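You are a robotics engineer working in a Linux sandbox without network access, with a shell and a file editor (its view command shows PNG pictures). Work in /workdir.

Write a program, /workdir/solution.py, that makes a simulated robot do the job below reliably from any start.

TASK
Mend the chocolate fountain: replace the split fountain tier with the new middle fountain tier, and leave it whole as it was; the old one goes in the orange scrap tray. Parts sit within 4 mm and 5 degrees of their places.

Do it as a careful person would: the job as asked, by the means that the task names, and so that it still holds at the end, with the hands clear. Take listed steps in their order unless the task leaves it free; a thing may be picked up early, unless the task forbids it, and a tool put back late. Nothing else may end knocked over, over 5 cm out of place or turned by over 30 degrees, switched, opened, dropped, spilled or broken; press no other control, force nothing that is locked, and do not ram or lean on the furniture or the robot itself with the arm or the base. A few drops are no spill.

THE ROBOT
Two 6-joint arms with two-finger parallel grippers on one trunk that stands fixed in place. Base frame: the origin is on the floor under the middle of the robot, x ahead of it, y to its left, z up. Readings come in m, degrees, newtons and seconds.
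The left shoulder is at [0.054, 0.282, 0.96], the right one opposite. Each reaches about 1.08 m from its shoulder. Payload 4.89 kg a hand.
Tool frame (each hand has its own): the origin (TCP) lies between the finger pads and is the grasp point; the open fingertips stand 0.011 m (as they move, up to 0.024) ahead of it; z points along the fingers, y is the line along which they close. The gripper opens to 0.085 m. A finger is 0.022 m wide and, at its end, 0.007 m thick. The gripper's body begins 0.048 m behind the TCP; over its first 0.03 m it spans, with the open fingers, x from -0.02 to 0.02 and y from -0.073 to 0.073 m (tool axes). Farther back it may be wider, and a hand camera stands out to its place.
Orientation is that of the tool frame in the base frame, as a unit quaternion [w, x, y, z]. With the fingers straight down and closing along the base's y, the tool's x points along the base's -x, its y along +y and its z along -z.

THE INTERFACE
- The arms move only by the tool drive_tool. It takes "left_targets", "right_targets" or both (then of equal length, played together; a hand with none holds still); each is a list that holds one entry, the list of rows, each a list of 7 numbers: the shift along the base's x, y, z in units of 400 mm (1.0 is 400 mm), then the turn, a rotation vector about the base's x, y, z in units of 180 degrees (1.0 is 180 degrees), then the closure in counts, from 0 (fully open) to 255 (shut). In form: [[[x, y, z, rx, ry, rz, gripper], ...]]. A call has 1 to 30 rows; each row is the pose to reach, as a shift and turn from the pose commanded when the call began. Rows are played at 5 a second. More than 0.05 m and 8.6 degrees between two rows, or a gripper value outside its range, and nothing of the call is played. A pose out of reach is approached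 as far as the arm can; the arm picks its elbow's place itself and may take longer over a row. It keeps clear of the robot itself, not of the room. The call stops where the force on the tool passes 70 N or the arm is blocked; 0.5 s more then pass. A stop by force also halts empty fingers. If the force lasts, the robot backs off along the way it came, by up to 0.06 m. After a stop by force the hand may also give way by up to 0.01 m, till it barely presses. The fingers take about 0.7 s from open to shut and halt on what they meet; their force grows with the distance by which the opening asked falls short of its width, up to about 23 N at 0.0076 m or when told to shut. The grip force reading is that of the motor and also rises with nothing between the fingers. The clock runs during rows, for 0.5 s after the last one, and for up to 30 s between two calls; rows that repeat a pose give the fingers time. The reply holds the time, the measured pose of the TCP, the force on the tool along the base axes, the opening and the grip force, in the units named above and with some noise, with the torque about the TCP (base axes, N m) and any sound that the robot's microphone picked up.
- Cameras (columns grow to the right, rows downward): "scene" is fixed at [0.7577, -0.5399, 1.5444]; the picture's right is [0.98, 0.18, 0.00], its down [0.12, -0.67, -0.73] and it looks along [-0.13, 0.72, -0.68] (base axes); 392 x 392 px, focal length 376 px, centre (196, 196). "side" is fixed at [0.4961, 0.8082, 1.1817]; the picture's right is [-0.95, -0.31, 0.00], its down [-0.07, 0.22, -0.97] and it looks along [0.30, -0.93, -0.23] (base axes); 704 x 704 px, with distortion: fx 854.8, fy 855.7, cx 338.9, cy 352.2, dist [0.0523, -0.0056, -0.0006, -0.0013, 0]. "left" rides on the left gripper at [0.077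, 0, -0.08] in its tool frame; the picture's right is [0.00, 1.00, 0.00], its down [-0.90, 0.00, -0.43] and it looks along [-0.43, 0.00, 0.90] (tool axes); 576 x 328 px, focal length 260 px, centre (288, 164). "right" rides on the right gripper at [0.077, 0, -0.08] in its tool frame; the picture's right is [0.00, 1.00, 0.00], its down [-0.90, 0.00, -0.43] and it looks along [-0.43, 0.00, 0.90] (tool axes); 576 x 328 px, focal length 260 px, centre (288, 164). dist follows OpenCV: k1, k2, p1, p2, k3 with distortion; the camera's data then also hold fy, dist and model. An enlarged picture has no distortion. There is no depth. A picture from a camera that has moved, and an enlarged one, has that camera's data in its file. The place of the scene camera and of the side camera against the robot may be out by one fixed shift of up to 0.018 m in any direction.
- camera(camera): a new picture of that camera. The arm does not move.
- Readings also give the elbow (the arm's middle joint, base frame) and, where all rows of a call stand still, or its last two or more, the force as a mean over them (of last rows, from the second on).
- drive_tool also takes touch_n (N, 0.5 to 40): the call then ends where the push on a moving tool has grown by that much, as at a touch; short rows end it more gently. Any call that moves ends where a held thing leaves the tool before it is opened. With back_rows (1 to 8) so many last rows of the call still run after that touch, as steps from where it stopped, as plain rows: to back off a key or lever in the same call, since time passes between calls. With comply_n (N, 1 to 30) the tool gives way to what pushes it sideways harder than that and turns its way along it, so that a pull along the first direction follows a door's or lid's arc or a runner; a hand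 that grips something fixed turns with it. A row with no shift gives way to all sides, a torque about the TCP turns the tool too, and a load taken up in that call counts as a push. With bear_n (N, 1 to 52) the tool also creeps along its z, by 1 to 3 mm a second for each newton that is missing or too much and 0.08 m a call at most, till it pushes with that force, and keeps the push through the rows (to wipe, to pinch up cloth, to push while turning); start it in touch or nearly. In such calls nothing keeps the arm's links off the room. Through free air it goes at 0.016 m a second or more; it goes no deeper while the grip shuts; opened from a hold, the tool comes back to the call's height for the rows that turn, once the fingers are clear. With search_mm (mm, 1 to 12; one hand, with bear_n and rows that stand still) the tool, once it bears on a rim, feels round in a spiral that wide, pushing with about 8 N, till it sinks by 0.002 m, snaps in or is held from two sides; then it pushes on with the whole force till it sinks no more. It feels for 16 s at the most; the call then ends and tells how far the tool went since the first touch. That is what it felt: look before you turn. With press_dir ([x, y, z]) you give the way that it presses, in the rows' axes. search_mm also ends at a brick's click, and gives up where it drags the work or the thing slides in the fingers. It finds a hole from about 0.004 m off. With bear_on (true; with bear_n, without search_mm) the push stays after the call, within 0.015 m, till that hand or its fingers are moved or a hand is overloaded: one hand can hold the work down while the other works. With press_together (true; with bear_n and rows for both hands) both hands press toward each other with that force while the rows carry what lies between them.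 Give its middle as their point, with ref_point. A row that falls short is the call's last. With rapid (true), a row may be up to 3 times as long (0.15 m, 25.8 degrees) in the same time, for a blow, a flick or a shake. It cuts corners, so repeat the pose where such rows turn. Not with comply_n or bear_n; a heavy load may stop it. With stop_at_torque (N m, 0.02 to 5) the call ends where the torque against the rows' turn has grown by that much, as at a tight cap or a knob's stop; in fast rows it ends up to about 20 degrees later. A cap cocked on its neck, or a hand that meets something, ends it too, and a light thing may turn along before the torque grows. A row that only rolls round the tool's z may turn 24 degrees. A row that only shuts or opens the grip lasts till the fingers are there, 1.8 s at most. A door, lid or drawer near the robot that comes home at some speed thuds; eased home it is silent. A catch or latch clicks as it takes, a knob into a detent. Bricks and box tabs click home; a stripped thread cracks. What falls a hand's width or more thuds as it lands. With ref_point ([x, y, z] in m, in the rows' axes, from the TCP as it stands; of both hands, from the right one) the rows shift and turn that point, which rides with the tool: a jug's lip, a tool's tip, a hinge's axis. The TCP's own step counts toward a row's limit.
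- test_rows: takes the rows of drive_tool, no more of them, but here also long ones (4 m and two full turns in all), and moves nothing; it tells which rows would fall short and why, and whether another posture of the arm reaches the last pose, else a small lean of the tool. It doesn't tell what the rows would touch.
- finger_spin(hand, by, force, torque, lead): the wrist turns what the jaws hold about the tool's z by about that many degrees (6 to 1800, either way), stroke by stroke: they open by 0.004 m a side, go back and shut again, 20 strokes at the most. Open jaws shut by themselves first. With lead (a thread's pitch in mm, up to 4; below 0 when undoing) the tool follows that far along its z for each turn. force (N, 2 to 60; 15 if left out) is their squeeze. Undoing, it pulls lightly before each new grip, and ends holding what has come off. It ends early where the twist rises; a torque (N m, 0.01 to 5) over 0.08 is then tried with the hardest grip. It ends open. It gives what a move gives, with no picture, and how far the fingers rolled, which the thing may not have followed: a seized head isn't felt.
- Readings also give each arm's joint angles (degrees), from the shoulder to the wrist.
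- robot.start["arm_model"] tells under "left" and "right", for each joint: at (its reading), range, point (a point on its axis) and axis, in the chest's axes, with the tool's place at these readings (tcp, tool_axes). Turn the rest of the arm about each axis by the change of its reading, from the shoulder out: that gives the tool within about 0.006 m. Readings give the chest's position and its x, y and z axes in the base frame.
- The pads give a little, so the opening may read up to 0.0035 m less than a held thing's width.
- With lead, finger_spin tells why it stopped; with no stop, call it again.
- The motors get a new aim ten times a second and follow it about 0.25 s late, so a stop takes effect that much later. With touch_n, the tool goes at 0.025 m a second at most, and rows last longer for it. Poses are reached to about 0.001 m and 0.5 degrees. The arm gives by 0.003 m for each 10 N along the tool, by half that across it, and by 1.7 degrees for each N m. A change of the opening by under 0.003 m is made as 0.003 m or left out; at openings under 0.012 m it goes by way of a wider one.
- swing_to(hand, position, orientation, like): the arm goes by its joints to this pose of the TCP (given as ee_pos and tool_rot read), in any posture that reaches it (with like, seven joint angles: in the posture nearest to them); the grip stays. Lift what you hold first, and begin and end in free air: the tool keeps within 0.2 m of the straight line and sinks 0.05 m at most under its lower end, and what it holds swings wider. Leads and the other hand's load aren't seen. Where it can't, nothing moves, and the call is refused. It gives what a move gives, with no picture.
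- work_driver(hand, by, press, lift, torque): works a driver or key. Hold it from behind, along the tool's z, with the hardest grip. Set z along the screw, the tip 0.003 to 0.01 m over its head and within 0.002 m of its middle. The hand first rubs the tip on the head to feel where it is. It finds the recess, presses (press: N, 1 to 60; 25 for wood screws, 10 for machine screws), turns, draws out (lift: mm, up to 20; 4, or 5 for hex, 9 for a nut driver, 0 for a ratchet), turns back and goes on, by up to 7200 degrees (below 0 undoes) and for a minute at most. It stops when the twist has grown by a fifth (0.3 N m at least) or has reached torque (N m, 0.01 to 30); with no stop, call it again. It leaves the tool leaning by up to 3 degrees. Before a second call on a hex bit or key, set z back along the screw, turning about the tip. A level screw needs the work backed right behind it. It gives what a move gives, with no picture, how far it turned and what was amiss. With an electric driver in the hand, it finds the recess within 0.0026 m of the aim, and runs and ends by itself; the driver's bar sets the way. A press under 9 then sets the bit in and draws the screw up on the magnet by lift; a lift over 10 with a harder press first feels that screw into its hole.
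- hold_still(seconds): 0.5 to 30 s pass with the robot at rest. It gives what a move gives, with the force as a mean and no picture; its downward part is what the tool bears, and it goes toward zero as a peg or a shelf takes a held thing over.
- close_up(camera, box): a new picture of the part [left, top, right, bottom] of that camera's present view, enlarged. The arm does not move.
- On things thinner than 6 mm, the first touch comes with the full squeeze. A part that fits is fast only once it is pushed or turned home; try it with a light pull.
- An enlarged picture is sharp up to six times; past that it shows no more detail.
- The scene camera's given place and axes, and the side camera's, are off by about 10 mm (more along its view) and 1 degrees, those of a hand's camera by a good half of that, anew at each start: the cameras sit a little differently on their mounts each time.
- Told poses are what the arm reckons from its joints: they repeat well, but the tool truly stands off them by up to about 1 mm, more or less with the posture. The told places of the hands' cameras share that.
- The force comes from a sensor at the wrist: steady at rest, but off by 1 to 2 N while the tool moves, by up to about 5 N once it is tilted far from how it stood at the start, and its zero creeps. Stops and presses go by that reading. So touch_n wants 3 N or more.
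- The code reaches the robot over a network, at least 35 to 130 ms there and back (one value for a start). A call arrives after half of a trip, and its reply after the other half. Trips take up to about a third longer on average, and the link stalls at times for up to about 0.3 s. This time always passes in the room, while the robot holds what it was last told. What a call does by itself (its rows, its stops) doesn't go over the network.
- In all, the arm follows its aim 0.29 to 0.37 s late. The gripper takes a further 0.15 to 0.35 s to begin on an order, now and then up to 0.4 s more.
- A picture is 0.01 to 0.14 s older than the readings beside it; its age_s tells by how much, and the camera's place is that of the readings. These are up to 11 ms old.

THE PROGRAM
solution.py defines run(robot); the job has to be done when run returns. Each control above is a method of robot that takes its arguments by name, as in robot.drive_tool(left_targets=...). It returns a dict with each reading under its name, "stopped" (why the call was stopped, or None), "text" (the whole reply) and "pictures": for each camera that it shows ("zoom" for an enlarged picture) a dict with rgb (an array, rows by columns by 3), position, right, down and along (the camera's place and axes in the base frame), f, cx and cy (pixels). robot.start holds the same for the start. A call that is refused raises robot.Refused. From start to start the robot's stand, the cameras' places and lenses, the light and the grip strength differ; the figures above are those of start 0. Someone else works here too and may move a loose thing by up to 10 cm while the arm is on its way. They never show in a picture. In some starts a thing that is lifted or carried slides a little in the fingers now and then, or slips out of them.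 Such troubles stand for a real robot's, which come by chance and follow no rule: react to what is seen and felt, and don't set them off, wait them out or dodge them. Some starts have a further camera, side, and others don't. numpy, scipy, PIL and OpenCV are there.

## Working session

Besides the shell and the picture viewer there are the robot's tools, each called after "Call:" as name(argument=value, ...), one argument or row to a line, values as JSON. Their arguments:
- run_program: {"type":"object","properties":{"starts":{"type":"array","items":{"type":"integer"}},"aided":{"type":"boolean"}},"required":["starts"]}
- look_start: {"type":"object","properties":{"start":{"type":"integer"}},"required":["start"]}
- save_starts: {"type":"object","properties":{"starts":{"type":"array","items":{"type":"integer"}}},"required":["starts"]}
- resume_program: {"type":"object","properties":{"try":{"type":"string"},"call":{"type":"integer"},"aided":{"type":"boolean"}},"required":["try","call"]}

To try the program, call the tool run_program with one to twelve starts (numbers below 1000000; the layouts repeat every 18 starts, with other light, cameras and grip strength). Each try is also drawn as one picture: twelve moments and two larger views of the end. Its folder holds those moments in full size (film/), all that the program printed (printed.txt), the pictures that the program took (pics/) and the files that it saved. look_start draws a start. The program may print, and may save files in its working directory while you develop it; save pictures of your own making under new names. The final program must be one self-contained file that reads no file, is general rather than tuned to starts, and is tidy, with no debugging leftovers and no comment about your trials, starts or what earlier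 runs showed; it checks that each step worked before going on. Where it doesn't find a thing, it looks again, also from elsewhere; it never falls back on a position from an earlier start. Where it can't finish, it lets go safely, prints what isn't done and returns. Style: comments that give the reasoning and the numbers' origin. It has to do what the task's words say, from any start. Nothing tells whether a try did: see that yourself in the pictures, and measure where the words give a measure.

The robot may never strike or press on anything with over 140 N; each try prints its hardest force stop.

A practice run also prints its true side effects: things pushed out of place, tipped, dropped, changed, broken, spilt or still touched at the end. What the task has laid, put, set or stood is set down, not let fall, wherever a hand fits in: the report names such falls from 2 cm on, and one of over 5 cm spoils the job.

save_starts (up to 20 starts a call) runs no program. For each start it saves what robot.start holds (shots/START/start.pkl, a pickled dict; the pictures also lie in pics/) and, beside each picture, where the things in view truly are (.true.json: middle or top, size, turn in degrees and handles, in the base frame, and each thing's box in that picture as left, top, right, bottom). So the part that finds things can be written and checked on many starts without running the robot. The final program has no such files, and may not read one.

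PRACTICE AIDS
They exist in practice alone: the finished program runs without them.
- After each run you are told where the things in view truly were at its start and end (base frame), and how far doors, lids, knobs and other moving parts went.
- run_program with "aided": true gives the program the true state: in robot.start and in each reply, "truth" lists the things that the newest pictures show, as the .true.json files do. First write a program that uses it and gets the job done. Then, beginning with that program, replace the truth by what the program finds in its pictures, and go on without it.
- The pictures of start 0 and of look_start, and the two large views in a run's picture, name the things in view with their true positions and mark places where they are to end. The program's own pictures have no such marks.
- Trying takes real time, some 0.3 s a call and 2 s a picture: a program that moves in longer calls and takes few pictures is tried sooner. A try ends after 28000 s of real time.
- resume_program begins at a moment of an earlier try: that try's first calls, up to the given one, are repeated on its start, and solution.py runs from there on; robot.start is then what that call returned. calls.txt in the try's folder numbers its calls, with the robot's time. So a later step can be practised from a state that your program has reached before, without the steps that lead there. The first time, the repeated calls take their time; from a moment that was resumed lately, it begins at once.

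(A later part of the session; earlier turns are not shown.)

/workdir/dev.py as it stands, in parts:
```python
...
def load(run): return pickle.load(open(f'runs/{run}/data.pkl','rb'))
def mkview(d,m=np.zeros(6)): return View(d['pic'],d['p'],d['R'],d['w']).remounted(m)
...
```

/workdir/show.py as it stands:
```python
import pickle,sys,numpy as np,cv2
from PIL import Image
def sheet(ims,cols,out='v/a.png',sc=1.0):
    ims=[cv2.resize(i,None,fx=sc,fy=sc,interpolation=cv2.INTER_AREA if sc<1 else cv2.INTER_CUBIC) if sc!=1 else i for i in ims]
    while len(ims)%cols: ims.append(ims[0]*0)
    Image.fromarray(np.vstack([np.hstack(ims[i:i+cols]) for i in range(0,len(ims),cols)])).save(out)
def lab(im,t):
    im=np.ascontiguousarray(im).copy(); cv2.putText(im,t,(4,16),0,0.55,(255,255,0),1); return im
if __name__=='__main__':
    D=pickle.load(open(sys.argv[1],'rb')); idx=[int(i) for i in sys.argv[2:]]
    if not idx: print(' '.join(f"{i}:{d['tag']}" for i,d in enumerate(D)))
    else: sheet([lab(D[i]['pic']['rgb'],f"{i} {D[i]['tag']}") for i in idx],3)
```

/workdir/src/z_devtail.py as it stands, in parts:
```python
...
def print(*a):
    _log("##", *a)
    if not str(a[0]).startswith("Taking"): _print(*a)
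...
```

```bash
cd /workdir && cat src/c_arm.py
```

```text
# ---------------------------------------------------------------- the arm

OPEN = 0.085  # the gripper's full opening
ROW_SHIFT, ROW_TURN = 0.045, 8.0  # just inside the limits of a row, 0.05 m and 8.6 degrees


def hand_spheres(opening):
    """Spheres (x, y, z, radius) in the tool frame that cover the fingers, the gripper, its camera and the flange."""
    tip = 0.0245 - 0.0135 * ((opening - 0.02) / 0.065) ** 2  # the tips run on an arc, 11 to 24 mm ahead of the TCP
    half = opening / 2
    quarter = [(0.007, half + 0.0035, tip - 0.004, 0.005), (0.006, half + 0.006, tip - 0.018, 0.007),
               (0.0, half + 0.012, tip - 0.036, 0.014), (0.0, half + 0.012, -0.05, 0.02), (0.0, 0.025, -0.068, 0.022)]
    fingers = [np.multiply(sphere, (x, y, 1, 1)) for sphere in quarter for x in (1, -1) for y in (1, -1)]
    camera = [(0.077, 0.015, -0.09, 0.022), (0.077, -0.015, -0.09, 0.022), (0.048, 0.0, -0.1, 0.022)]
    stem = [(0.0, 0.0, z, radius) for z, radius in ((-0.115, 0.042), (-0.155, 0.045), (-0.2, 0.05), (-0.242, 0.058))]
    return np.unique(np.vstack([fingers, camera, stem]), axis=0)


def gap(points, obstacles, floor):
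    """The distance from each point to the nearest obstacle, or down to the floor level."""
    return np.min([points[..., 2] - floor, *(obstacle.distance(points) for obstacle in obstacles)], axis=0)


def transform(points, places, attitudes):
    return places[..., None, :] + points @ np.swapaxes(attitudes, -1, -2)


def aim(body, held, tool):
    """The tool pose, turned least from the given attitude, at which the held part coincides with the body."""
    tool = Rotation.align_vectors(body.axis, tool @ held.axis)[0].as_matrix() @ tool
    return body.foot - tool @ held.foot, tool


class Arm:
    """One arm: its last reading, the part that it holds (in tool axes) and how its camera truly sits."""

    def __init__(self, robot, side):
        self.robot, self.side = robot, side
        self.closure, self.held, self.width, self.mount = 0, None, OPEN, np.zeros(6)
        self.read(robot.start)
        camera = robot.start["pictures"][side]
        self.eye, self.gaze = (camera["position"] - self.tcp) @ self.tool, np.array(camera["along"]) @ self.tool
        # The links' sizes: the arm swings in an upright plane about its root, and the wrist stands off that plane.
        model = robot.start["arm_model"][side]
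        root, shoulder, _, elbow, first, second, _ = np.array(model["point"])
        across, fingers = np.array(model["axis"][1]), np.array(model["tool_axes"][2])
        self.root = robot.start["chest position"] + root @ np.array(robot.start["chest axes"])
        self.hand_length = (model["tcp"] - second) @ fingers
        wrist = model["tcp"] - self.hand_length * fingers
        self.standoff, self.links = (wrist - root) @ across, (length(second - wrist), (first - second) @ across)
        self.span = sum(length(np.cross(link, across)) for link in (elbow - shoulder, first - elbow))

    def read(self, reply):
        w, x, y, z = reply[self.side + "_tool_rot"]
        self.tcp, self.tool = np.array(reply[self.side + "_ee_pos"]), Rotation.from_quat([x, y, z, w]).as_matrix()
        self.opening = reply[self.side + "_width"]
        if self.held is not None and self.opening < self.width - 0.005:
            self.held = None
            raise Slip("it slipped out of the fingers")

    @property
    def load(self):
        """The held part in the base frame."""
        return self.held.carried(self.tcp, self.tool)

    def heading(self, point):
        """The heading (degrees) in which the arm's plane lies when its wrist is at the point."""
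        away = flat(point - self.root)
        return np.degrees(np.arctan2(away[..., 1], away[..., 0])
                          - np.arcsin(np.clip(self.standoff / length(away), -1.0, 1.0)))

    def posture(self, places, attitudes):
        """For tool poses: the two wrist joints, the reach to spare, and the wrist's bend and roll (degrees)."""
        fingers = attitudes[..., 2]
        wrist = places - self.hand_length * fingers
        across = about(2, self.heading(wrist).ravel())[:, :, 1].reshape(wrist.shape)
        link = unit(np.cross(across, fingers) + 1e-9)
        second = wrist + self.links[0] * link
        joints = np.stack([second, second + self.links[1] * across], axis=-2)
        spare = self.span - length(np.cross(second - self.root, across))
        bend = np.arcsin(np.clip(np.sum(across * fingers, axis=-1), -1.0, 1.0))
        roll = np.arctan2(np.sum(link * attitudes[..., 1], axis=-1), np.sum(link * attitudes[..., 0], axis=-1))
        return joints, spare, np.degrees(bend), np.degrees(roll)

    def clearance(self, places, attitudes, opening, obstacles, floor):
        """For tool poses, how near the hand or the wrist comes to an obstacle or to the floor level."""
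        spheres = hand_spheres(opening)
        hand = gap(transform(spheres[:, :3], places, attitudes), obstacles, floor) - spheres[:, 3]
        wrist = gap(self.posture(places, attitudes)[0], obstacles, floor) - 0.06  # a wrist joint's radius
        return np.minimum(hand.min(axis=-1), wrist.min(axis=-1))

    def play(self, places, attitudes, **options):
        """Pass through the poses; True if a touch or a force ended that early."""
        for first in range(0, len(places), 20):  # twenty rows turn by less than half a turn
            shifts = (places[first:first + 20] - self.tcp) / 0.4
            turns = Rotation.from_matrix(attitudes[first:first + 20] @ self.tool.T).as_rotvec() / np.pi
            rows = np.c_[shifts, turns, np.full(len(shifts), self.closure)].tolist()
            # The last row comes twice, so that the arm is at rest when it is read and when it takes a picture.
            reply = self.robot.drive_tool(**{self.side + "_targets": [rows + rows[-1:]]}, **options)
            self.read(reply)
            if reply["stopped"]:
                return True
        return False

    def turning(self, place, attitude, shares):
        """Attitudes at those shares of the way to a pose, turning the way round that winds the wrist less."""
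        short = Rotation.from_matrix(attitude @ self.tool.T).as_rotvec()
        ways = [turn(np.outer(shares, whole)) @ self.tool for whole in (short, short - 2 * np.pi * unit(short + 1e-9))]
        places = self.tcp + np.outer(shares, place - self.tcp)
        rolls = np.unwrap(np.r_[self.posture(self.tcp, self.tool)[3], self.posture(places, ways[0])[3]], period=360)
        return ways[0] if np.abs(rolls).max() < 175 else ways[1]  # the last joint's range

    def follow(self, places, attitudes, step=ROW_SHIFT, **options):
        """Follow a path from the present pose in even rows; True if a touch or a force ended that early."""
        places = np.vstack([self.tcp, places])
        turns = Rotation.from_matrix(np.concatenate([self.tool[None], attitudes]))
        between = (turns[1:] * turns[:-1].inv()).as_rotvec()
        rows = length(np.diff(places, axis=0)) / step, np.degrees(length(between)) / ROW_TURN
        passed = np.r_[0.0, np.cumsum(np.maximum(*rows) + 1e-9)]
        marks = np.linspace(0.0, passed[-1], int(np.ceil(passed[-1])) + 1)[1:]
        return self.play(np.stack([np.interp(marks, passed, column) for column in places.T], axis=1),
                         Slerp(passed, turns)(marks).as_matrix(), **options)

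    def go(self, place, attitude=None):
        """Straight to a pose through free air."""
        self.follow([place], [self.tool if attitude is None else attitude])
        self.check_arrival(place)

    def check_arrival(self, place):
        if length(self.tcp - place) > 0.005:
            raise Setback("the arm did not get where it was sent")

    def feel(self, places, tool, force):
        """Slowly through the places; True if the hand touched something with that force (N) on the way."""
        return self.follow(places, [tool] * len(places), step=0.005, touch_n=force)

    def set_opening(self, opening):
        self.closure = int(round(255 * (1 - opening / OPEN)))
        self.play(self.tcp[None], self.tool[None])

    def let_go(self):
        self.held = None
        self.set_opening(OPEN)

    def view(self, reply, name):
        return View(reply["pictures"][name], self.tcp, self.tool, self.opening).remounted(self.mount)

    def look(self):
        return self.view(self.robot.camera(camera=self.side), self.side)

    def look_closer(self, view, point, half):
        """An enlarged picture of what lies within half of the point, in the hand's present view."""
        middle, half = np.clip(view.project(point), 0, view.size), half / view.pixel_size(point)
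        box = np.r_[np.maximum(middle - half, 0), np.minimum(middle + half, view.size)]
        return self.view(self.robot.close_up(camera=self.side, box=[int(edge) for edge in box]), "zoom")
```

```bash
cd /workdir && cat src/d_job.py; cat src/z_devtail.py
```

```text
# ---------------------------------------------------------------- the job

PARTS = {"crown": CROWN, "small tier": SMALL, "split tier": MIDDLE, "new tier": MIDDLE}
WHOLE = ("new tier", "small tier", "crown")  # what belongs on the large tier, from below

# How each shape is gripped: the height on its axis, its width there, and the fingers' slant from the axis.  With a
# slant the auger passes beside the palm, and the camera has the part and what is under it in view.
GRIPS = {CROWN: (0.031, 0.054, 30), SMALL: (0.051, 0.038, 45), MIDDLE: (0.051, 0.038, 45)}
# The tilts at which each shape comes to rest when it has fallen over, from its outline.
FALLEN = {CROWN: (51, 180), SMALL: (111,), MIDDLE: (123,)}

KEEP_OFF = Shape([(100, 0), (100, 258)], [(0, 258), (0, 0)])  # round the bowl and up to the auger's top
BACK_OFF = 0.07  # from here the fingers come in along their length; it puts the hand above any loose part
OVER = 0.012  # a carried part clears the auger by this much
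MAX_SETBACKS = 12


def hold(shape, slant, roll):
    """The shape in tool axes when it is gripped at that slant."""
    tool = attitude(slant, roll=roll)
    return Body(shape, np.zeros(3)).seen_from(GRIPS[shape][0] * UP - 0.003 * tool[:, 2], tool)


class Job:
    """What is known of the scene, and the steps that change it."""

    def __init__(self, robot):
        self.arms = {side: Arm(robot, side) for side in ("left", "right")}
        self.arm = self.arms["left"]
        self.foot = None  # the middle of the fountain's underside, and so the level of the mat
        self.knob = np.zeros(3)  # how far the auger's top is off the fountain's axis
        self.parts = dict.fromkeys(PARTS)  # each part's body as last seen; None while it is missing
        self.tray = self.places = self.room = self.in_hand = None
        self.lost = set()

    # What is where

    def seat(self, name):
        return Body(PARTS[name], self.foot + UP * SEAT[PARTS[name]])

    def on_fountain(self, body):
        """Whether the body is on the auger, seated or not."""
        return body is not None and length(flat(body.middle - self.foot)) < 0.035

    def seated(self, name):
        body = self.parts[name]  # inside the task's 4 mm and 5 degrees; a spigot that misses its neck is 8 mm high
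        return body is not None and length(body.foot - self.seat(name).foot) < 0.0035 and angle(body.axis, UP) < 4

    def scrapped(self):
        return None not in (self.tray, self.parts["split tier"]) and self.tray.holds(self.parts["split tier"])

    def bodies(self, without=None):
        fixed = [Body(shape, self.foot + UP * SEAT[shape]) for shape in (BASE, LARGE)]
        return fixed + [body for name, body in self.parts.items() if body is not None and name != without]

    def obstacles(self, without=None):
        auger = Body(AUGER, self.foot + UP * SEAT[AUGER])
        return [auger, *self.bodies(without), *([self.tray] if self.tray else [])]

    # Moving about

    def travel(self, place, tool):
        """To a pose along a straight line as seen from above, over whatever is in the way."""
        arm, obstacles = self.arm, self.obstacles()
        shares = np.linspace(0.0, 1.0, 31)
        line, attitudes = arm.tcp + np.outer(shares, place - arm.tcp), arm.turning(place, tool, shares)
        heights = self.foot[2] + np.arange(0.05, 0.55, 0.005)
        poses = flat(line) + heights[:, None, None] * UP
        level = self.foot[2] + MIDDLE.height  # any loose part may have been moved to anywhere
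        free = arm.clearance(poses, attitudes, arm.opening, obstacles, level) > 0.015
        if arm.held is not None:
            skin = transform(arm.held.foot + arm.held.shape.skin @ arm.held.rot.T, poses, attitudes)
            free &= gap(skin, [Body(KEEP_OFF, self.foot)], level).min(axis=-1) > OVER - 0.003
        lowest = maximum_filter1d(np.where(free, heights[0], heights[:, None] + 0.005).max(axis=0), 3)
        if arm.held is None:  # only a part is kept low, where a fall would do it no harm
            lowest = np.maximum(lowest, line[:, 2])
        arm.follow(np.vstack([flat(line) + np.outer(lowest, UP), place]), np.concatenate([attitudes, tool[None]]))
        arm.check_arrival(place)

    def watch(self, point, tilt, distance, swing=0.0):
        """A view of the point from the arm's side, or swung round it, from that far or as far as keeps clear."""
        arm = self.arm
        tool = attitude(tilt, arm.heading(point) + swing)
        places = point - tool @ arm.eye - np.outer(distance + np.arange(0.0, 0.3, 0.02), tool @ arm.gaze)
        clear = arm.clearance(places, tool, OPEN, self.obstacles(), self.foot[2] + MIDDLE.height) > 0.03
        self.travel(places[clear.argmax()], tool)
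        return arm.look()

    def withdraw(self):
        """Open the hand and draw it back the way that the fingers came in."""
        self.arm.let_go()
        self.arm.go(self.arm.tcp - BACK_OFF * self.arm.tool[:, 2])

    # Finding things

    def find_fountain(self):
        """Look along the table until the fountain is seen, by the arm on its side, and measure it."""
        for side, y, heading in (("left", 0.25, 0), ("left", 0.1, 0), ("right", -0.15, 0), ("left", 0.45, 20)):
            for other in self.arms.values():
                if other.side != side:  # beside its own shoulder, out of the working arm's way
                    other.go(other.root + [0.34, 0.0, 0.26], attitude(0))
            self.arm = self.arms[side]
            self.arm.go(self.arm.root * UP + [0.58, y, 0.26], attitude(18, heading))  # well above any table
            foot = spot_fountain(self.arm.look())
            if foot is not None and foot[1] * np.sign(y) > -0.1 and self.measure_fountain(foot):
                return
        raise DeadEnd("the fountain was not found")

    def measure_fountain(self, foot):
        """Calibrate the hand camera on the fountain; False if the close views don't bear the fountain out."""
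        arm, views = self.arm, []
        self.foot, arm.mount = foot, np.zeros(6)
        self.parts.update({name: self.seat(name) for name in ("split tier", "small tier", "crown")})
        middle = foot + 0.18 * UP
        # Rolling the camera tells its shift and turn from the fountain's place; swinging round gives the depth.
        for tilt, swing, roll in ((25, 0, 0), (25, 0, 70), (55, 35, 0), (55, -25, 0), (25, 0, -70)):
            tool = attitude(tilt, arm.heading(foot) + swing, roll)
            self.travel(middle - 0.21 * tool[:, 2], tool)
            views.append(arm.look_closer(arm.look(), middle, 0.11))
        arm.mount, self.foot = calibrate(views, foot)
        self.parts.update({name: self.seat(name) for name in ("split tier", "small tier", "crown")})
        bodies = fountain(self.foot)
        return all(np.mean([match(view.remounted(arm.mount), body, bodies) for body in bodies]) > SEEN
                   for view in views)

    def recognise(self, name, view, score, body):
        """Take the body for that part if the picture bears it out and it is no other part."""
        others = self.bodies(without=name)
        if score < SEEN or any(length(other.middle - body.middle) < 0.025 for other in others):
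            return False
        if body.shape is MIDDLE and not self.on_fountain(body):  # the split tier reads 0.15 to 0.4, the new one 0
            tint = stain(view, body, others)
            if tint is not None and (tint > 0.1) != (name == "split tier"):
                return False
        self.parts[name] = body
        return True

    def recheck(self, name, view):
        """See a part again; it may have been moved by 10 cm."""
        body, others = self.parts[name], self.bodies(without=name)
        if self.recognise(name, view, *track(view, body, others)):
            return
        starts = likeliest(view, [body], grid(span(0.12, 0.003), span(0.12, 0.003), [0.0]), 0.003, 4)
        if not self.recognise(name, view, *track(view, settle(view, starts, others)[1], others)):
            self.parts[name] = None
            raise Setback(f"the {name} is not where it was")

    def recheck_tray(self, view):
        """Whether the tray is still in its place; if it is clearly elsewhere, that is noted."""
        tray = self.tray
        here = find_tray(view, tray.foot + grid(span(0.012, 0.003), span(0.012, 0.003), [0.0]), [tray.yaw])[0]
        best, found = find_tray(view, tray.foot + grid(span(0.12, 0.003), span(0.12, 0.003), [0.0]),
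                                tray.yaw + span(20, 5))
        if best > 1.5 * here + 0.02:
            self.tray = found
        return self.tray is tray

    def look_for_tray(self, view):
        score, tray = find_tray(view, self.foot + grid(span(0.35, 0.008), span(0.6, 0.008), [0.0]), span(40, 10))
        if score > 0.24:  # the tray gives 0.35 or more, any other corner under 0.2
            near = tray.foot + grid(span(0.012, 0.002), span(0.012, 0.002), [0.0])
            self.tray = find_tray(self.arm.look_closer(view, tray.foot, 0.12), near, tray.yaw + span(8, 2))[1]

    def look_for(self, name, view, fallen):
        """Search the table in this view for a part, standing or fallen; the best places are looked at closer."""
        shape, others = PARTS[name], self.bodies()
        places = grid(span(0.36, 0.004), span(0.6, 0.004), [0.0])
        places = places[view.covers(self.foot + places + 0.02 * UP) & (length(places) > 0.09)]
        for body in others[2:]:
            places = places[length(flat(self.foot + places - body.middle)) > body.shape.radius]
        poses = [(tilt, heading) for tilt in FALLEN[shape] for heading in range(0, 360 if tilt < 180 else 1, 15)]
        guesses = [lying(shape, self.foot, *pose) for pose in (poses if fallen else [(0, 0)])]
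        for start in likeliest(view, guesses, places, 0.004, 3, apart=0.05):
            if match(view, settle(view, [start], others, shift=0.004)[1], others) > 0.3:
                close = self.arm.look_closer(view, start.middle, 0.08)
                if self.recognise(name, close, *track(close, start, others)):
                    return

    def look_over_fountain(self):
        """See whether a missing part is on the auger, and how the auger leans."""
        point = self.foot + 0.2 * UP
        view = self.arm.look_closer(self.watch(point, 25, 0.26), point, 0.1)
        for name in self.missing():
            seat, others = self.seat(name), self.bodies()
            shifts = grid(span(0.02, 0.002), span(0.02, 0.002), np.arange(0.138 - SEAT[seat.shape], 0.14, 0.002))
            score, body = track(view, settle(view, likeliest(view, [seat], shifts, 0.002, 3), others)[1], others)
            if self.on_fountain(body):
                self.recognise(name, view, score, body)
        upright = Body(KNOB, self.foot + (AUGER_TOP - KNOB.height) * UP)
        starts = likeliest(view, [upright], grid(span(0.026, 0.001), span(0.026, 0.001), [0.0]), 0.001, 3)
        score, knob = settle(view, starts, self.bodies(), shift=0.001)
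        self.knob = flat(knob.at(KNOB.height) - self.foot) if score > SEEN else np.zeros(3)

    def missing(self):
        return [name for name, body in self.parts.items() if body is None and name not in self.lost]

    def survey(self):
        """Find the tray and every missing part, from further places round the fountain as long as one is unseen."""
        for ahead, aside, tilt, distance in ((0.0, 0.0, 12, 0.6), (0.0, 0.25, 5, 0.42), (0.0, -0.25, 10, 0.42),
                                             (0.15, 0.15, 5, 0.5), (0.15, -0.15, 15, 0.5)):
            view = self.watch(self.foot + [ahead, aside, 0.0], tilt, distance)
            if self.room is None:
                self.places = (self.foot + grid(span(0.25, 0.005), span(0.5, 0.005), [0.0])).reshape(101, -1, 3)
                self.room = mat_room(view, self.foot, self.places)
            if self.tray is None:
                self.look_for_tray(view)
            for fallen in (False, True):
                for name in self.missing():
                    self.look_for(name, view, fallen)
            if self.tray and not self.missing():
                return
        self.lost.update(self.missing())

    # Planning

    def free_place(self, name):
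        """A place on plain mat near the fountain, with room for the part and, on the arm's side, for the hand."""
        radius, obstacles = PARTS[name].radius, [Body(KEEP_OFF, self.foot), *self.obstacles(without=name)]
        behind = self.places + 0.1 * unit(flat(self.arm.root - self.places))
        apart = np.min([gap(points + 0.02 * UP, obstacles, -np.inf) for points in (self.places, behind)], axis=0)
        merit = (2 * np.minimum(self.room - radius, 0.05) + np.minimum(apart - radius, 0.08)
                 - 0.2 * length(self.places - self.foot) - 0.1 * length(self.places - self.arm.root))
        return self.places.reshape(-1, 3)[merit.argmax()]

    def best_pose(self, name, body, held):
        """Of the tool poses round its axis that hold the body so, the easiest: its cost, place and attitude."""
        arm, obstacles = self.arm, self.obstacles(without=name)
        attitudes = body.rot @ about(2, np.arange(0.0, 360.0, 7.5)) @ held.rot.T
        places = body.foot - attitudes @ held.foot
        back = places - BACK_OFF * attitudes[:, :, 2]
        floor = min(self.foot[2], (body.foot + body.shape.skin @ body.rot.T)[:, 2].min())
        coming = np.array([places, (places + back) / 2, back, back + 0.05 * UP, back + 0.12 * UP])
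        lifting = np.array([places, places + 0.04 * UP, places + 0.1 * UP])
        room = np.minimum(arm.clearance(coming, attitudes, OPEN, [body, *obstacles], floor).min(axis=0),
                          arm.clearance(lifting, attitudes, GRIPS[body.shape][1], obstacles, floor).min(axis=0))
        _, spare, bend, roll = arm.posture(places, attitudes)
        # Best with the hand in the arm's plane, 8 mm of room and 4 cm of reach to spare.
        cost = ((bend / 30) ** 2 + (roll / 120) ** 2
                + (np.maximum(0.008 - room, 0) / 0.003) ** 2 + (np.maximum(0.04 - spare, 0) / 0.02) ** 2)
        cost[(room < 0.002) | (spare < 0.012) | (np.abs(bend) > 65) | (np.abs(roll) > 165)
             | (attitudes[:, 2, 2] > 0.35)] = np.inf
        return cost.min(), places[cost.argmin()], attitudes[cost.argmin()]

    def rests(self, name, place):
        """How a part can be left at a place: standing, or else lying with its top toward the arm."""
        shape = PARTS[name]
        return [lying(shape, place, tilt, self.arm.heading(place) + 180) for tilt in (0, FALLEN[shape][0])]

    def plan(self, name, targets):
        """How to hold the part, so that it can be taken and be put at the earliest of the targets that any hold serves."""
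        body = self.parts[name]
        picks = []
        for slant, roll in itertools.product(range(0, 181, 15), (0, 180)):
            held = hold(body.shape, slant, roll)
            cost, place, tool = self.best_pose(name, body, held)
            if np.isfinite(cost):
                picks.append((cost + ((slant - GRIPS[body.shape][2]) / 20) ** 2, held, place, tool))
        for target in targets:
            costs = [pick[0] + self.best_pose(name, target, pick[1])[0] for pick in picks]
            if np.isfinite(costs).any():
                return target, *picks[np.argmin(costs)][1:]
        raise Setback(f"there is no room to take the {name}")

    # Handling

    def take(self, name, targets):
        """Grip the part and lift it clear; gives the target that the grip serves."""
        arm = self.arm
        for _ in range(4):
            planned = self.parts[name]
            target, held, place, tool = self.plan(name, targets)
            self.travel(place - BACK_OFF * tool[:, 2], tool)
            self.recheck(name, arm.look())
            body = self.parts[name]
            if length(body.middle - planned.middle) > 0.012 or angle(body.axis, planned.axis) > 10:
                continue
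            place, tool = aim(body, held, tool)
            if arm.feel([place], tool, 6):
                raise Setback(f"the hand touched something on its way to the {name}")
            self.recheck(name, arm.look())
            if length(self.parts[name].middle - body.middle) < 0.004:
                break
            self.withdraw()
        else:
            raise Setback(f"the {name} does not stay in its place")
        body, self.parts[name] = self.parts[name], None
        # 1 cm short of its width gives the full squeeze, yet the fingers can't close on the auger if the part slips.
        arm.width = GRIPS[body.shape][1]
        arm.set_opening(arm.width - 0.01)
        if abs(arm.opening - arm.width) > 0.004:
            raise Setback(f"the fingers did not close on the {name}")
        arm.held, self.in_hand = body.seen_from(arm.tcp, arm.tool), name
        arm.held = arm.held.moved([0.0, -arm.held.at(GRIPS[body.shape][0])[1], 0.0])  # the fingers centre it
        self.lift()
        return target

    def lift(self):
        """Raise the held part off the auger, or out from under the bowl's rim and off the table."""
        arm, load = self.arm, self.arm.load
        bottom = (load.foot + load.shape.skin @ load.rot.T)[:, 2].min() - self.foot[2]
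        outward = flat(load.middle - self.foot)
        overlap = KEEP_OFF.radius + load.shape.radius + 0.01 - length(outward)
        if overlap > 0 and bottom > 0.04:
            arm.go(arm.tcp + (AUGER_TOP + OVER - bottom) * UP)
            return
        if overlap > 0:
            arm.go(arm.tcp + 0.004 * UP + overlap * unit(outward))
        arm.go(arm.tcp + max(0.06 - bottom, 0.0) * UP)

    def measure_load(self):
        """See how the part sits in the fingers, where it may have slid or swung; gives the view."""
        arm = self.arm
        view, others, load = arm.look(), self.bodies(), arm.load
        score, body = track(view, load, others)
        if score < SEEN:
            swung = [arm.held.carried(np.zeros(3), rot).carried(arm.tcp, arm.tool) for rot in about(1, span(60, 6))]
            starts = likeliest(view, swung, grid(span(0.02, 0.002), [0.0], span(0.02, 0.002)) @ arm.tool.T, 0.002, 3)
            score, body = track(view, settle(view, starts, others)[1], others)
        if score >= SEEN:
            arm.held = body.seen_from(arm.tcp, arm.tool)
        return view

    def put(self, target):
        """Set the held part down as the target lies, let go, and see that it has stayed there."""
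        arm, name = self.arm, self.in_hand
        cost, place, tool = self.best_pose(name, target, arm.held)
        if not np.isfinite(cost):
            raise Setback(f"there is no room to put the {name} down")
        threaded = self.on_fountain(target)
        # From over the auger's top and, with that caught in the spigot, to the axis; elsewhere from over the tray's rim.
        top = flat(self.knob) + (self.foot[2] + AUGER_TOP - target.foot[2]) * UP
        way = [top + OVER * UP, top - OVER * UP] if threaded else [0.04 * UP]
        self.travel(place + way[0], tool)
        view = self.measure_load()
        if self.tray and self.tray.holds(target) and not self.recheck_tray(view):
            return
        for _ in range(4):
            place, tool = aim(target, arm.held, arm.tool)
            height = arm.tcp[2] - place[2]
            if height > way[0][2] - 0.01:
                arm.go(place + way[0], tool)
            ahead = [place + point for point in way[1:] if point[2] < height] + [place - 0.003 * UP]
            touched = arm.feel(ahead, tool, 4 if threaded else 3)
            if abs(arm.load.foot[2] - target.foot[2]) > 0.002 or not touched:
                self.measure_load()
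            if arm.load.foot[2] - target.foot[2] < 0.003:
                break
            if touched:
                arm.go(arm.tcp + 0.008 * UP)
                self.measure_load()
        else:
            self.room = np.minimum(self.room, length(self.places - target.middle))
            raise Setback(f"something is in the way of the {name}")
        self.parts[name] = arm.load
        if threaded:
            self.knob = np.zeros(3)
        self.withdraw()
        self.recheck(name, arm.look())

    # The order of work

    def next_part(self):
        """The part to handle next, or None when all are in their places."""
        right = list(itertools.takewhile(self.seated, WHOLE))
        wrong = [name for name, body in self.parts.items() if self.on_fountain(body) and name not in right]
        if wrong:
            return max(wrong, key=lambda name: self.parts[name].middle[2])
        if not self.scrapped() and self.tray and "split tier" not in self.lost:
            return "split tier"
        due = WHOLE[len(right):]
        return due[0] if due and due[0] not in self.lost else None

    def targets(self, name):
        """Where the part should go, best first; set aside, it is out of the way or can be gripped better."""
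        aside = self.rests(name, self.free_place(name))
        if name == "split tier":
            return (self.rests(name, self.tray.foot + Tray.FLOOR * UP) if self.tray else []) + aside
        below = WHOLE[:WHOLE.index(name)]
        present = {other for other, body in self.parts.items() if other != name and self.on_fountain(body)}
        ready = present == set(below) and all(map(self.seated, below))
        return [self.seat(name)] * ready + aside

    def inspect(self):
        """Look the finished work over, and note where the parts are seen to be."""
        if self.scrapped():
            view = self.watch(self.tray.foot, 15, 0.3)
            self.recheck_tray(view)
            self.recheck("split tier", self.arm.look_closer(view, self.tray.foot, 0.09))
        point = self.foot + 0.19 * UP
        view = self.arm.look_closer(self.watch(point, 35, 0.28), point, 0.09)
        for name in filter(self.seated, WHOLE):
            self.recheck(name, view)

    def step(self):
        """Do the next thing; False when nothing is left that can be done."""
        if self.arm.held is not None:
            self.put(self.targets(self.in_hand)[0])
        elif self.missing():
            self.survey()
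        else:
            name = self.next_part()
            if name is None:
                self.inspect()
                return self.next_part() is not None
            print(f"Taking the {name}.")
            self.put(self.take(name, self.targets(name)))
        return True

    def set_aside(self):
        """Put whatever is in the hand down on a free place."""
        self.lift()
        name = self.in_hand
        rests = self.rests(name, self.free_place(name))
        self.put(min(rests, key=lambda rest: np.isinf(self.best_pose(name, rest, self.arm.held)[0])))

    def recover(self):
        """After a setback: empty the hand, and trust nothing that lies loose until it is seen again."""
        if self.arm.held is not None:
            self.set_aside()
        else:
            self.withdraw()
        self.tray = None
        self.parts.update({name: None for name, body in self.parts.items() if not self.on_fountain(body)})
        self.look_over_fountain()
        self.survey()

    def mend(self):
        self.find_fountain()
        setbacks, upset = 0, False
        for _ in range(60):
            try:
                if upset:
                    self.recover()
                    upset = False
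                if not self.step():
                    return
            except Setback as setback:
                print(f"Setback: {setback}.")
                setbacks, upset = setbacks + 1, True
                if setbacks > MAX_SETBACKS:
                    break
        raise DeadEnd("too many steps have failed")

    def left_undone(self):
        undone = [f"the {name} is not on its seat" for name in WHOLE if self.foot is None or not self.seated(name)]
        return undone + ["the split tier is not in the tray"] * (not self.scrapped())


def run(robot):
    job = Job(robot)
    try:
        job.mend()
    except (DeadEnd, Setback, robot.Refused) as reason:
        print(f"Stopping: {reason}.")
    undone = job.left_undone()
    print("Not done: " + "; ".join(undone) + "." if undone else "The fountain is whole and the split tier is in the tray.")


# ======== DEV ONLY ========
import pickle as _pickle, time as _time, traceback as _tb
_LOG = open("log.txt", "w"); _DATA = []; _T = {}; _NOW = [0.0]
np.set_printoptions(precision=4, suppress=True, linewidth=200)
def _log(*a): _LOG.write(f"{_NOW[0]:6.1f} " + " ".join(str(x) for x in a) + "\n"); _LOG.flush()
_print = print
def print(*a):
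    _log("##", *a)
    if not str(a[0]).startswith("Taking"): _print(*a)
_NAMES = {"crown": "fountain crown", "small tier": "small fountain tier", "split tier": "split fountain tier", "new tier": "middle fountain tier"}
def _b(b): return "None" if b is None else f"{(b.middle*1e3).round(1)} t{angle(b.axis, UP):.1f}"
def _tr(name):
    t = _T.get(_NAMES.get(name, name))
    return "" if t is None else f" TRUE {(np.array(t.get('centre', t.get('top')))*1e3).round(1)} t{t.get('tilt')}"
_read = Arm.read
def _rd(self, reply):
    _NOW[0] = reply.get("time", 0)
    for t in reply.get("truth", []): _T[t["name"]] = t
    extra = [l for l in reply["text"].split("\n") if "heard" in l]
    if reply.get("stopped") or extra: _log("  stop:", str(reply.get("stopped"))[:70], extra, np.array(reply[self.side + "_ee_pos"]), reply[self.side + "_force"], reply[self.side + "_width"])
    _read(self, reply)
Arm.read = _rd
_view = Arm.view
def _vw(self, reply, name):
    for t in reply.get("truth", []): _T[t["name"]] = t
    v = _view(self, reply, name); v.idx = len(_DATA)
    _DATA.append(dict(tag=name, pic=reply["pictures"][name], p=self.tcp, R=self.tool, w=self.opening, m=self.mount, truth=dict(_T))); return v
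Arm.view = _vw
def _wrap(cls, name, show):
    f = getattr(cls, name)
    def g(self, *a, **k):
        t0 = _time.process_time(); r = f(self, *a, **k); _log(name, show(self, r, *a), f"{_time.process_time()-t0:.1f}s"); return r
    setattr(cls, name, g)
_wrap(Job, "measure_fountain", lambda s, r, f: (r, f, s.foot, (s.arm.mount*1e3).round(1)))
_wrap(Job, "recognise", lambda s, r, n, v, sc, b: f"#{v.idx} {n} {r} m{sc:.2f} {_b(b)}{_tr(n)}")
_wrap(Job, "look_for_tray", lambda s, r, v: f"#{v.idx} {s.tray and (s.tray.foot, s.tray.yaw)}{_tr('orange scrap tray')}")
_wrap(Job, "recheck_tray", lambda s, r, v: f"#{v.idx} {r} {s.tray.foot}")
_wrap(Job, "look_for", lambda s, r, n, v, f: f"#{v.idx} {n} fallen={f}")
_wrap(Job, "look_over_fountain", lambda s, r: f"knob {s.knob}{_tr('fountain auger')}")
_wrap(Job, "plan", lambda s, r, n, t: f"{n} -> {_b(r[0])} slant {angle(r[1].axis, -UP):.0f} at {r[2]} z {r[3][:, 2].round(2)} x {r[3][:, 0].round(2)}")
_wrap(Job, "measure_load", lambda s, r: f"#{r.idx} m{match(r, s.arm.load, s.bodies()):.2f} held {(s.arm.held.at(GRIPS[s.arm.held.shape][0])*1e3).round(1)} slant {angle(s.arm.held.axis, -UP):.1f} {_b(s.arm.load)}{_tr(s.in_hand)}")
_wrap(Arm, "feel", lambda s, r, p, t, f: f"{r} short {((s.tcp - p[-1])*1e3).round(1)}")
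_run = run
def run(robot):
    try: _run(robot)
    except Exception: _log(_tb.format_exc()); raise
    finally: _pickle.dump(_DATA, open("data.pkl", "wb")); _print("t", _NOW[0], "pics", len(_DATA))
```

```bash
cd /workdir && cat dev.py t12.py odd.py && ls runs | tr '\n' ' ' && python3 - <<'E'
import pickle
d=pickle.load(open('runs/010_start6/data.pkl','rb'))
print(len(d))
for k,v in d[-1]['truth'].items(): print(k,v)
E
```

```text
import sys,pickle,glob,time
for _f in sorted(glob.glob('/workdir/src/[a-e]_*.py')): exec(compile(open(_f).read(),_f,'exec'))
from show import sheet,lab
np.set_printoptions(precision=4,suppress=True,linewidth=170)
def load(run): return pickle.load(open(f'runs/{run}/data.pkl','rb'))
def mkview(d,m=np.zeros(6)): return View(d['pic'],d['p'],d['R'],d['w']).remounted(m)
def draw(v,bodies,others=(),sc=2):
    im=cv2.resize(v.rgb,None,fx=sc,fy=sc,interpolation=cv2.INTER_CUBIC)
    for k,b in enumerate(bodies):
        P,U,N=v.visible_edges(b,[*bodies[:k],*bodies[k+1:],*others])
        for u in U: cv2.circle(im,tuple(np.round(((u+0.5)*sc-0.5)*16).astype(int)),12,(0,255,0),-1,cv2.LINE_AA,4)
    return im
SH=dict(crown=CROWN,small=SMALL,split=MIDDLE,new=MIDDLE,large=LARGE)
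def tbody(d,k): return Body(SH[k],np.array(d['truth'][k]['centre'])-UP*SH[k].height/2)
def tF(d): return np.round(np.array(d['truth']['large']['centre'])*[1,1,0],2)+UP*.749
from dev import *
import re
M=pickle.load(open('mounts.pkl','rb'))
for run in sorted(glob.glob('runs/007_*'),key=lambda f:int(re.findall(r'start(\d+)',f)[0])):
    run=run[5:]; D=load(run); s=int(run[9:]); F=np.array([.84,[.22,.12,.17][s%3],.749]); out=f'{s}:'
    if f'006_start{s}' not in M: continue
    m,dF=M[f'006_start{s}']; F=F+dF
    for d in D:
        k=d['tag'][5:]; t=d['truth'][k]; C=np.array(t['centre'])+dF
        if length(flat(C-F))<.02: continue
        v=mkview(d,m); t0=time.time()
        known=[Body(BASE,F),Body(LARGE,F+UP*SEAT[LARGE])]+[tbody(d,j).moved(dF) for j in('crown','small','split','new') if j!=k and d['truth'][j]['tilt']==0]
        oth=[np.array(d['truth'][j]['centre']) for j in('crown','small','split','new') if j!=k]
        w=v.ignoring(known); P=grid(span(.36,.005),span(.6,.005),[0]); P[length(P)<.1]+=UP*.085
        P=P[v.covers(F+P+.02*UP)]
        for o in oth: P=P[(length(flat(F+P-o))>.05)|(P[:,2]>0)]
        G=every_way(SH[k],F,20); B=likeliest(w,G,P,.005,6,apart=.05); t1=time.time()
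        out+=f"\n  {k} t{t['tilt']} {len(G)} {t1-t0:.0f}s "
        for b in B:
            sc=search(w,[b],np.zeros((1,3)),1.2)[0]; mm,r=settle(v,[b],known,shift=.004); hit=length(flat(b.middle-C))<.03
            out+=f"{'*' if hit else ''}{sc:.2f}/{mm:.2f}"+(f"(t{angle(r.axis,UP):.0f} e{length(r.middle-C)*1e3:.0f})" if hit else f"@{(b.middle-F)[0]*100:.0f},{(b.middle-F)[1]*100:.0f}")+' '
    print(out)
import sys,glob,re,numpy as np
for f in sorted(glob.glob(f'runs/{sys.argv[1]}*/log.txt'),key=lambda f:int(re.findall(r'start(\d+)',f)[0])):
    L=open(f).read().split('\n'); out=[]; hot=0
    for l in L:
        odd=('Setback' in l or 'Stopping' in l or 'Not done' in l or 'Error' in l or ('stop:' in l and 'changed by as' not in l) or 'heard' in l or (' False m' in l) or 'look_over' in l or 'fallen=True' in l or 'recheck_tray' in l and 'False' in l)
        m=re.search(r'\[([^\[\]]*)\] t([\d.]+) TRUE \[([^\]]*)\] t(\d+)',l)
        if m:
            a=np.array(m[1].split(),float); b=np.array(m[3].split(),float)
            odd|=np.linalg.norm(a-b)>4 or abs(float(m[2])-float(m[4]))>3 or float(m[4])>3
        m=re.search(r' m(0\.\d+)',l)
        if m: odd|=float(m[1])<0.6
        m=re.search(r'feel (\w+) short \[([^\]]*)\]',l)
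        if m: z=float(m[2].split()[2]); odd|=z>5.5
        if odd: out.append(re.sub(r' +',' ',l)[:170])
    print(f.split('/')[1],L[-2][:8]); print(''.join('   '+l+'\n' for l in out[:int(sys.argv[2]) if len(sys.argv)>2 else 25]),end='')
002_start0 003_start0 004_start1 005_start10 005_start11 005_start2 005_start3 005_start4 005_start5 005_start6 005_start7 005_start8 005_start9 006_start0 006_start1 006_start2 006_start3 006_start4 006_start6 007_start0 007_start1 007_start11 007_start12 007_start13 007_start14 007_start2 007_start3 007_start4 007_start5 007_start6 007_start8 008_start0 009_start0 010_start10 010_start18 010_start19 010_start20 010_start21 010_start22 010_start6 010_start7 010_start8 010_start9 313
large fountain tier {'name': 'large fountain tier', 'centre': [0.84, 0.22, 0.868], 'size': [0.136, 0.136, 0.054], 'yaw': -90.0, 'tilt': 0, 'foot_top_z': [0.841, 0.895]}
middle fountain tier {'name': 'middle fountain tier', 'centre': [0.725, 0.02, 0.776], 'size': [0.108, 0.108, 0.054], 'yaw': -90.0, 'tilt': 0, 'foot_top_z': [0.749, 0.803]}
small fountain tier {'name': 'small fountain tier', 'centre': [0.745, 0.505, 0.776], 'size': [0.08, 0.08, 0.054], 'yaw': -64.0, 'tilt': 0, 'foot_top_z': [0.749, 0.803]}
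fountain auger {'name': 'fountain auger', 'centre': [0.84, 0.22, 0.911], 'size': [0.021, 0.021, 0.192], 'yaw': -90.0, 'tilt': 0, 'foot_top_z': [0.815, 1.007]}
fountain crown {'name': 'fountain crown', 'centre': [0.72, 0.381, 0.765], 'size': [0.054, 0.051, 0.032], 'yaw': -70.0, 'tilt': 0, 'foot_top_z': [0.749, 0.781]}
split fountain tier {'name': 'split fountain tier', 'centre': [0.862, 0.053, 0.791], 'size': [0.108, 0.108, 0.054], 'yaw': -90.0, 'tilt': 18, 'foot_top_z': [0.745, 0.837]}
orange scrap tray {'name': 'orange scrap tray', 'top': [0.875, -0.115, 0.753], 'size': [0.14, 0.14], 'yaw': -90.0}
chocolate fountain base {'name': 'chocolate fountain base', 'centre': [0.84, 0.22, 0.799], 'size': [0.19, 0.19, 0.1], 'yaw': -90.0, 'tilt': 0, 'foot_top_z': [0.749, 0.849]}
fountain kit board {'name': 'fountain kit board', 'centre': [0.8, 0.22, 0.759], 'size': [0.86, 0.32, 0.039], 'yaw': -90.0, 'tilt': 0, 'foot_top_z': [0.74, 0.779]}
scrap tray {'name': 'scrap tray', 'centre': [0.875, -0.115, 0.763], 'size': [0.15, 0.15, 0.028], 'yaw': -90.0, 'tilt': 0, 'foot_top_z': [0.749, 0.777]}
confetti tube {'name': 'confetti tube', 'centre': [1.02, -0.374, 0.845], 'size': [0.044, 0.042, 0.15], 'yaw': -95.0, 'tilt': 0, 'foot_top_z': [0.77, 0.92]}
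```

```bash
cd /workdir; ls *.py src
```

```text
collect.py
dev.py
drops.py
explib.py
mont.py
naive_aided.py
odd.py
show.py
solution.py
t1.py
t10.py
t11.py
t12.py
t2.py
t3.py
t4.py
t5.py
t6.py
t7.py
t8.py
t9.py

src:
a_shapes.py
b_vision.py
c_arm.py
d_job.py
shapes.py
vis.py
z_devtail.py
```

```bash
cd /workdir && python3 - <<'E'
from dev import *
D=load('010_start6')
ims=[]
for i,d in enumerate(D[:80]):
    if d['tag']!='zoom' and d['p'][2]>1.1 and i>10: print(i,d['p'])
v=mkview(D[11],D[11]['m'])
cv2.imwrite('v/a.png',cv2.resize(v.rgb,None,fx=2,fy=2,interpolation=cv2.INTER_CUBIC)[...,::-1])
E
cat show.py
```

```text
11 [0.568  0.2426 1.1627]
26 [0.5677 0.2435 1.1624]
46 [0.5666 0.2429 1.1625]
66 [0.5671 0.2428 1.163 ]
import pickle,sys,numpy as np,cv2
from PIL import Image
def sheet(ims,cols,out='v/a.png',sc=1.0):
    ims=[cv2.resize(i,None,fx=sc,fy=sc,interpolation=cv2.INTER_AREA if sc<1 else cv2.INTER_CUBIC) if sc!=1 else i for i in ims]
    while len(ims)%cols: ims.append(ims[0]*0)
    Image.fromarray(np.vstack([np.hstack(ims[i:i+cols]) for i in range(0,len(ims),cols)])).save(out)
def lab(im,t):
    im=np.ascontiguousarray(im).copy(); cv2.putText(im,t,(4,16),0,0.55,(255,255,0),1); return im
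if __name__=='__main__':
    D=pickle.load(open(sys.argv[1],'rb')); idx=[int(i) for i in sys.argv[2:]]
    if not idx: print(' '.join(f"{i}:{d['tag']}" for i,d in enumerate(D)))
    else: sheet([lab(D[i]['pic']['rgb'],f"{i} {D[i]['tag']}") for i in idx],3)
```

View /workdir/v/a.png

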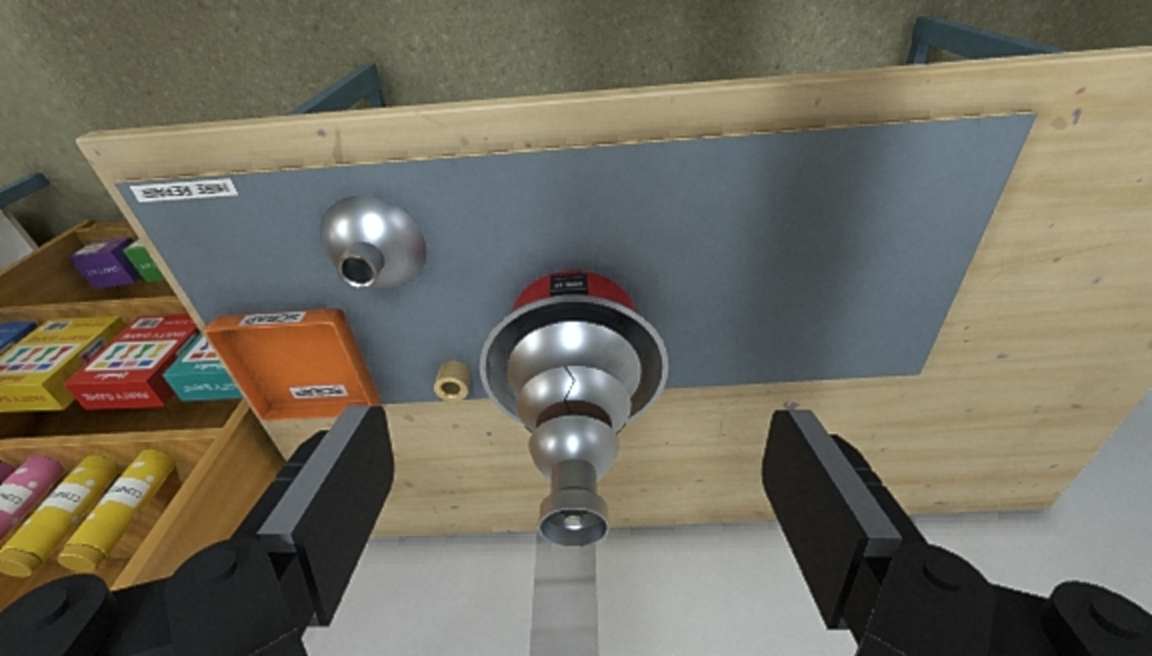

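```bash
cd /workdir && python3 - <<'E'
from dev import *
import re
for run in sorted(glob.glob('runs/007_*'),key=lambda f:int(re.findall(r'start(\d+)',f)[0])):
    run=run[5:]; s=int(run[9:]); F=np.array([.84,[.22,.12,.17][s%3],.749])
    try: D=load(run)
    except Exception as e: print(run,e); continue
    print(s,[(d['tag'][5:],((np.array(d['truth'][d['tag'][5:]]['centre'])-F)*1e3).round().astype(int).tolist(),d['truth'][d['tag'][5:]]['tilt']) for d in D])
E
python3 odd.py 010_start19 14; python3 odd.py 010_start6 12; ls runs/010_start6 | head; cat runs/010_start6/*.txt | grep -v '^ *[0-9]' | head -20
```

```text
0 [('crown', [1, 144, 16], 0), ('small', [-42, 216, 27], 0), ('split', [3, -102, 31], 123)]
1 [('crown', [-26, 69, 107], 40), ('small', [49, 207, 27], 111), ('split', [-8, -219, 27], 0)]
2 [('crown', [-16, 132, 16], 0), ('small', [-37, 244, 27], 0), ('split', [7, -212, 30], 122)]
3 [('crown', [0, 1, 246], 0)]
4 [('crown', [-17, 78, 107], 39), ('small', [386, 351, 18], 111), ('split', [73, -234, 30], 123)]
5 [('crown', [-15, 137, 16], 180), ('small', [-7, 298, 27], 110), ('split', [7, -191, 27], 0)]
6 [('crown', [64, 243, 16], 0), ('small', [-40, 172, 27], 110), ('split', [-47, -196, 51], 32)]
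8 [('crown', [0, 0, 246], 0)]
11 [('crown', [-17, 122, 20], 51), ('small', [129, 217, 23], 102), ('split', [-8, -209, 30], 122)]
12 [('crown', [4, 450, 11], 51), ('small', [52, 195, 27], 112), ('split', [4, -190, 30], 122)]
13 [('crown', [41, 459, 7], 180), ('small', [47, 273, 27], 0), ('split', [-39, -210, 40], 15)]
14 [('crown', [-64, 109, 20], 51), ('small', [134, 230, 23], 102), ('split', [0, -1, 165], 0)]
010_start19  201.5 #
    81.3 measure_load #24 m0.82 held [3.3 0.8 3.5] slant 41.0 [ 875.9 -213.2 817.9] t3.7 TRUE [ 875. -214. 817.] t4 0.3s
    98.8 stop: stopped in row 3 (left hand): the held thing left the tool; the comman [] [ 0.7249 -0.0792 0.8625] [-1.8, -1.4, -0.5] 0.0284
    98.8 ## Setback: it slipped out of the fingers.
    104.3 recognise #29 crown False m0.17 [834.9 86.6 981.9] t4.3 TRUE [720. 280. 765.] t0 0.0s
    104.3 recognise #29 small tier False m0.17 [826.1 98.6 924.9] t1.1 TRUE [775. 395. 776.] t0 0.0s
    104.3 recognise #29 split tier False m0.13 [862.4 126.5 985.8] t14.7 TRUE [ 876. -214. 780.] t0 0.0s
    104.3 recognise #29 new tier False m0.13 [862.4 126.5 985.8] t14.7 TRUE [726. -79. 776.] t0 0.0s
    104.3 look_over_fountain knob [-0.0024 0.0005 0. ] TRUE [840. 120. 911.] t0 2.4s
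    108.7 recognise #34 split tier False m0.66 [727.6 -79.7 775.3] t0.1 TRUE [ 876. -214. 780.] t0 0.0s
    129.1 feel True short [ -2.4 -0. 100.8] 0.0s
    132.0 feel True short [ -2.8 0.3 100.6] 0.0s
    134.8 feel True short [ -2.6 0.2 100.8] 0.0s
    137.7 feel True short [ -2. 0.2 100.7] 0.0s
    138.9 ## Setback: something is in the way of the new tier.
010_start6  554.5 #
    82.7 stop: stopped in row 10 (left hand): the held thing left the tool; the comma ['heard: thud'] [0.8582 0.0287 0.8711] [1.4, -1.2, -1.2] 0.0275
    82.7 ## Setback: it slipped out of the fingers.
    87.9 recognise #25 crown False m0.24 [829.3 208.1 897.2] t7.9 TRUE [720. 381. 765.] t0 0.0s
    87.9 recognise #25 split tier False m0.20 [825. 231.1 925.7] t1.0 TRUE [862. 53. 791.] t18 0.0s
    87.9 recognise #25 new tier False m0.20 [825. 231.1 925.7] t1.0 TRUE [725. 20. 776.] t0 0.0s
    87.9 look_over_fountain knob [0.0004 0. 0. ] TRUE [840. 220. 911.] t0 2.3s
    92.4 recognise #30 split tier False m0.74 [726. 20.7 775.3] t0.0 TRUE [862. 53. 791.] t18 0.0s
    92.4 recognise #31 split tier False m0.43 [872.7 50. 776. ] t12.6 TRUE [862. 53. 791.] t18 0.0s
    92.4 recognise #32 split tier False m0.25 [ 654.6 -257.6 775.6] t1.5 TRUE [862. 53. 791.] t18 0.0s
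    92.4 recognise #34 split tier False m0.28 [870.2 79. 781.9] t124.7 TRUE [862. 53. 791.] t18 0.0s
    92.4 recognise #35 split tier False m0.63 [ 719.6 -252.5 783.1] t121.4 TRUE [862. 53. 791.] t18 0.0s
    92.4 recognise #36 split tier False m0.26 [ 889.2 -367.3 784.7] t123.4 TRUE [862. 53. 791.] t18 0.0s
calls.txt
data.pkl
film
film.png
log.txt
pics
printed.txt
solution.py
Setback: it slipped out of the fingers.
Setback: there is no room to take the split tier.
Setback: there is no room to take the split tier.
Setback: there is no room to take the split tier.
Setback: there is no room to take the split tier.
Setback: there is no room to take the split tier.
Setback: there is no room to take the split tier.
Setback: there is no room to take the split tier.
Setback: there is no room to take the split tier.
Setback: there is no room to take the split tier.
Setback: there is no room to take the split tier.
Setback: there is no room to take the split tier.
Setback: there is no room to take the split tier.
Stopping: too many steps have failed.
Not done: the new tier is not on its seat; the small tier is not on its seat; the crown is not on its seat; the split tier is not in the tray.
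t 554.5 pics 313
```

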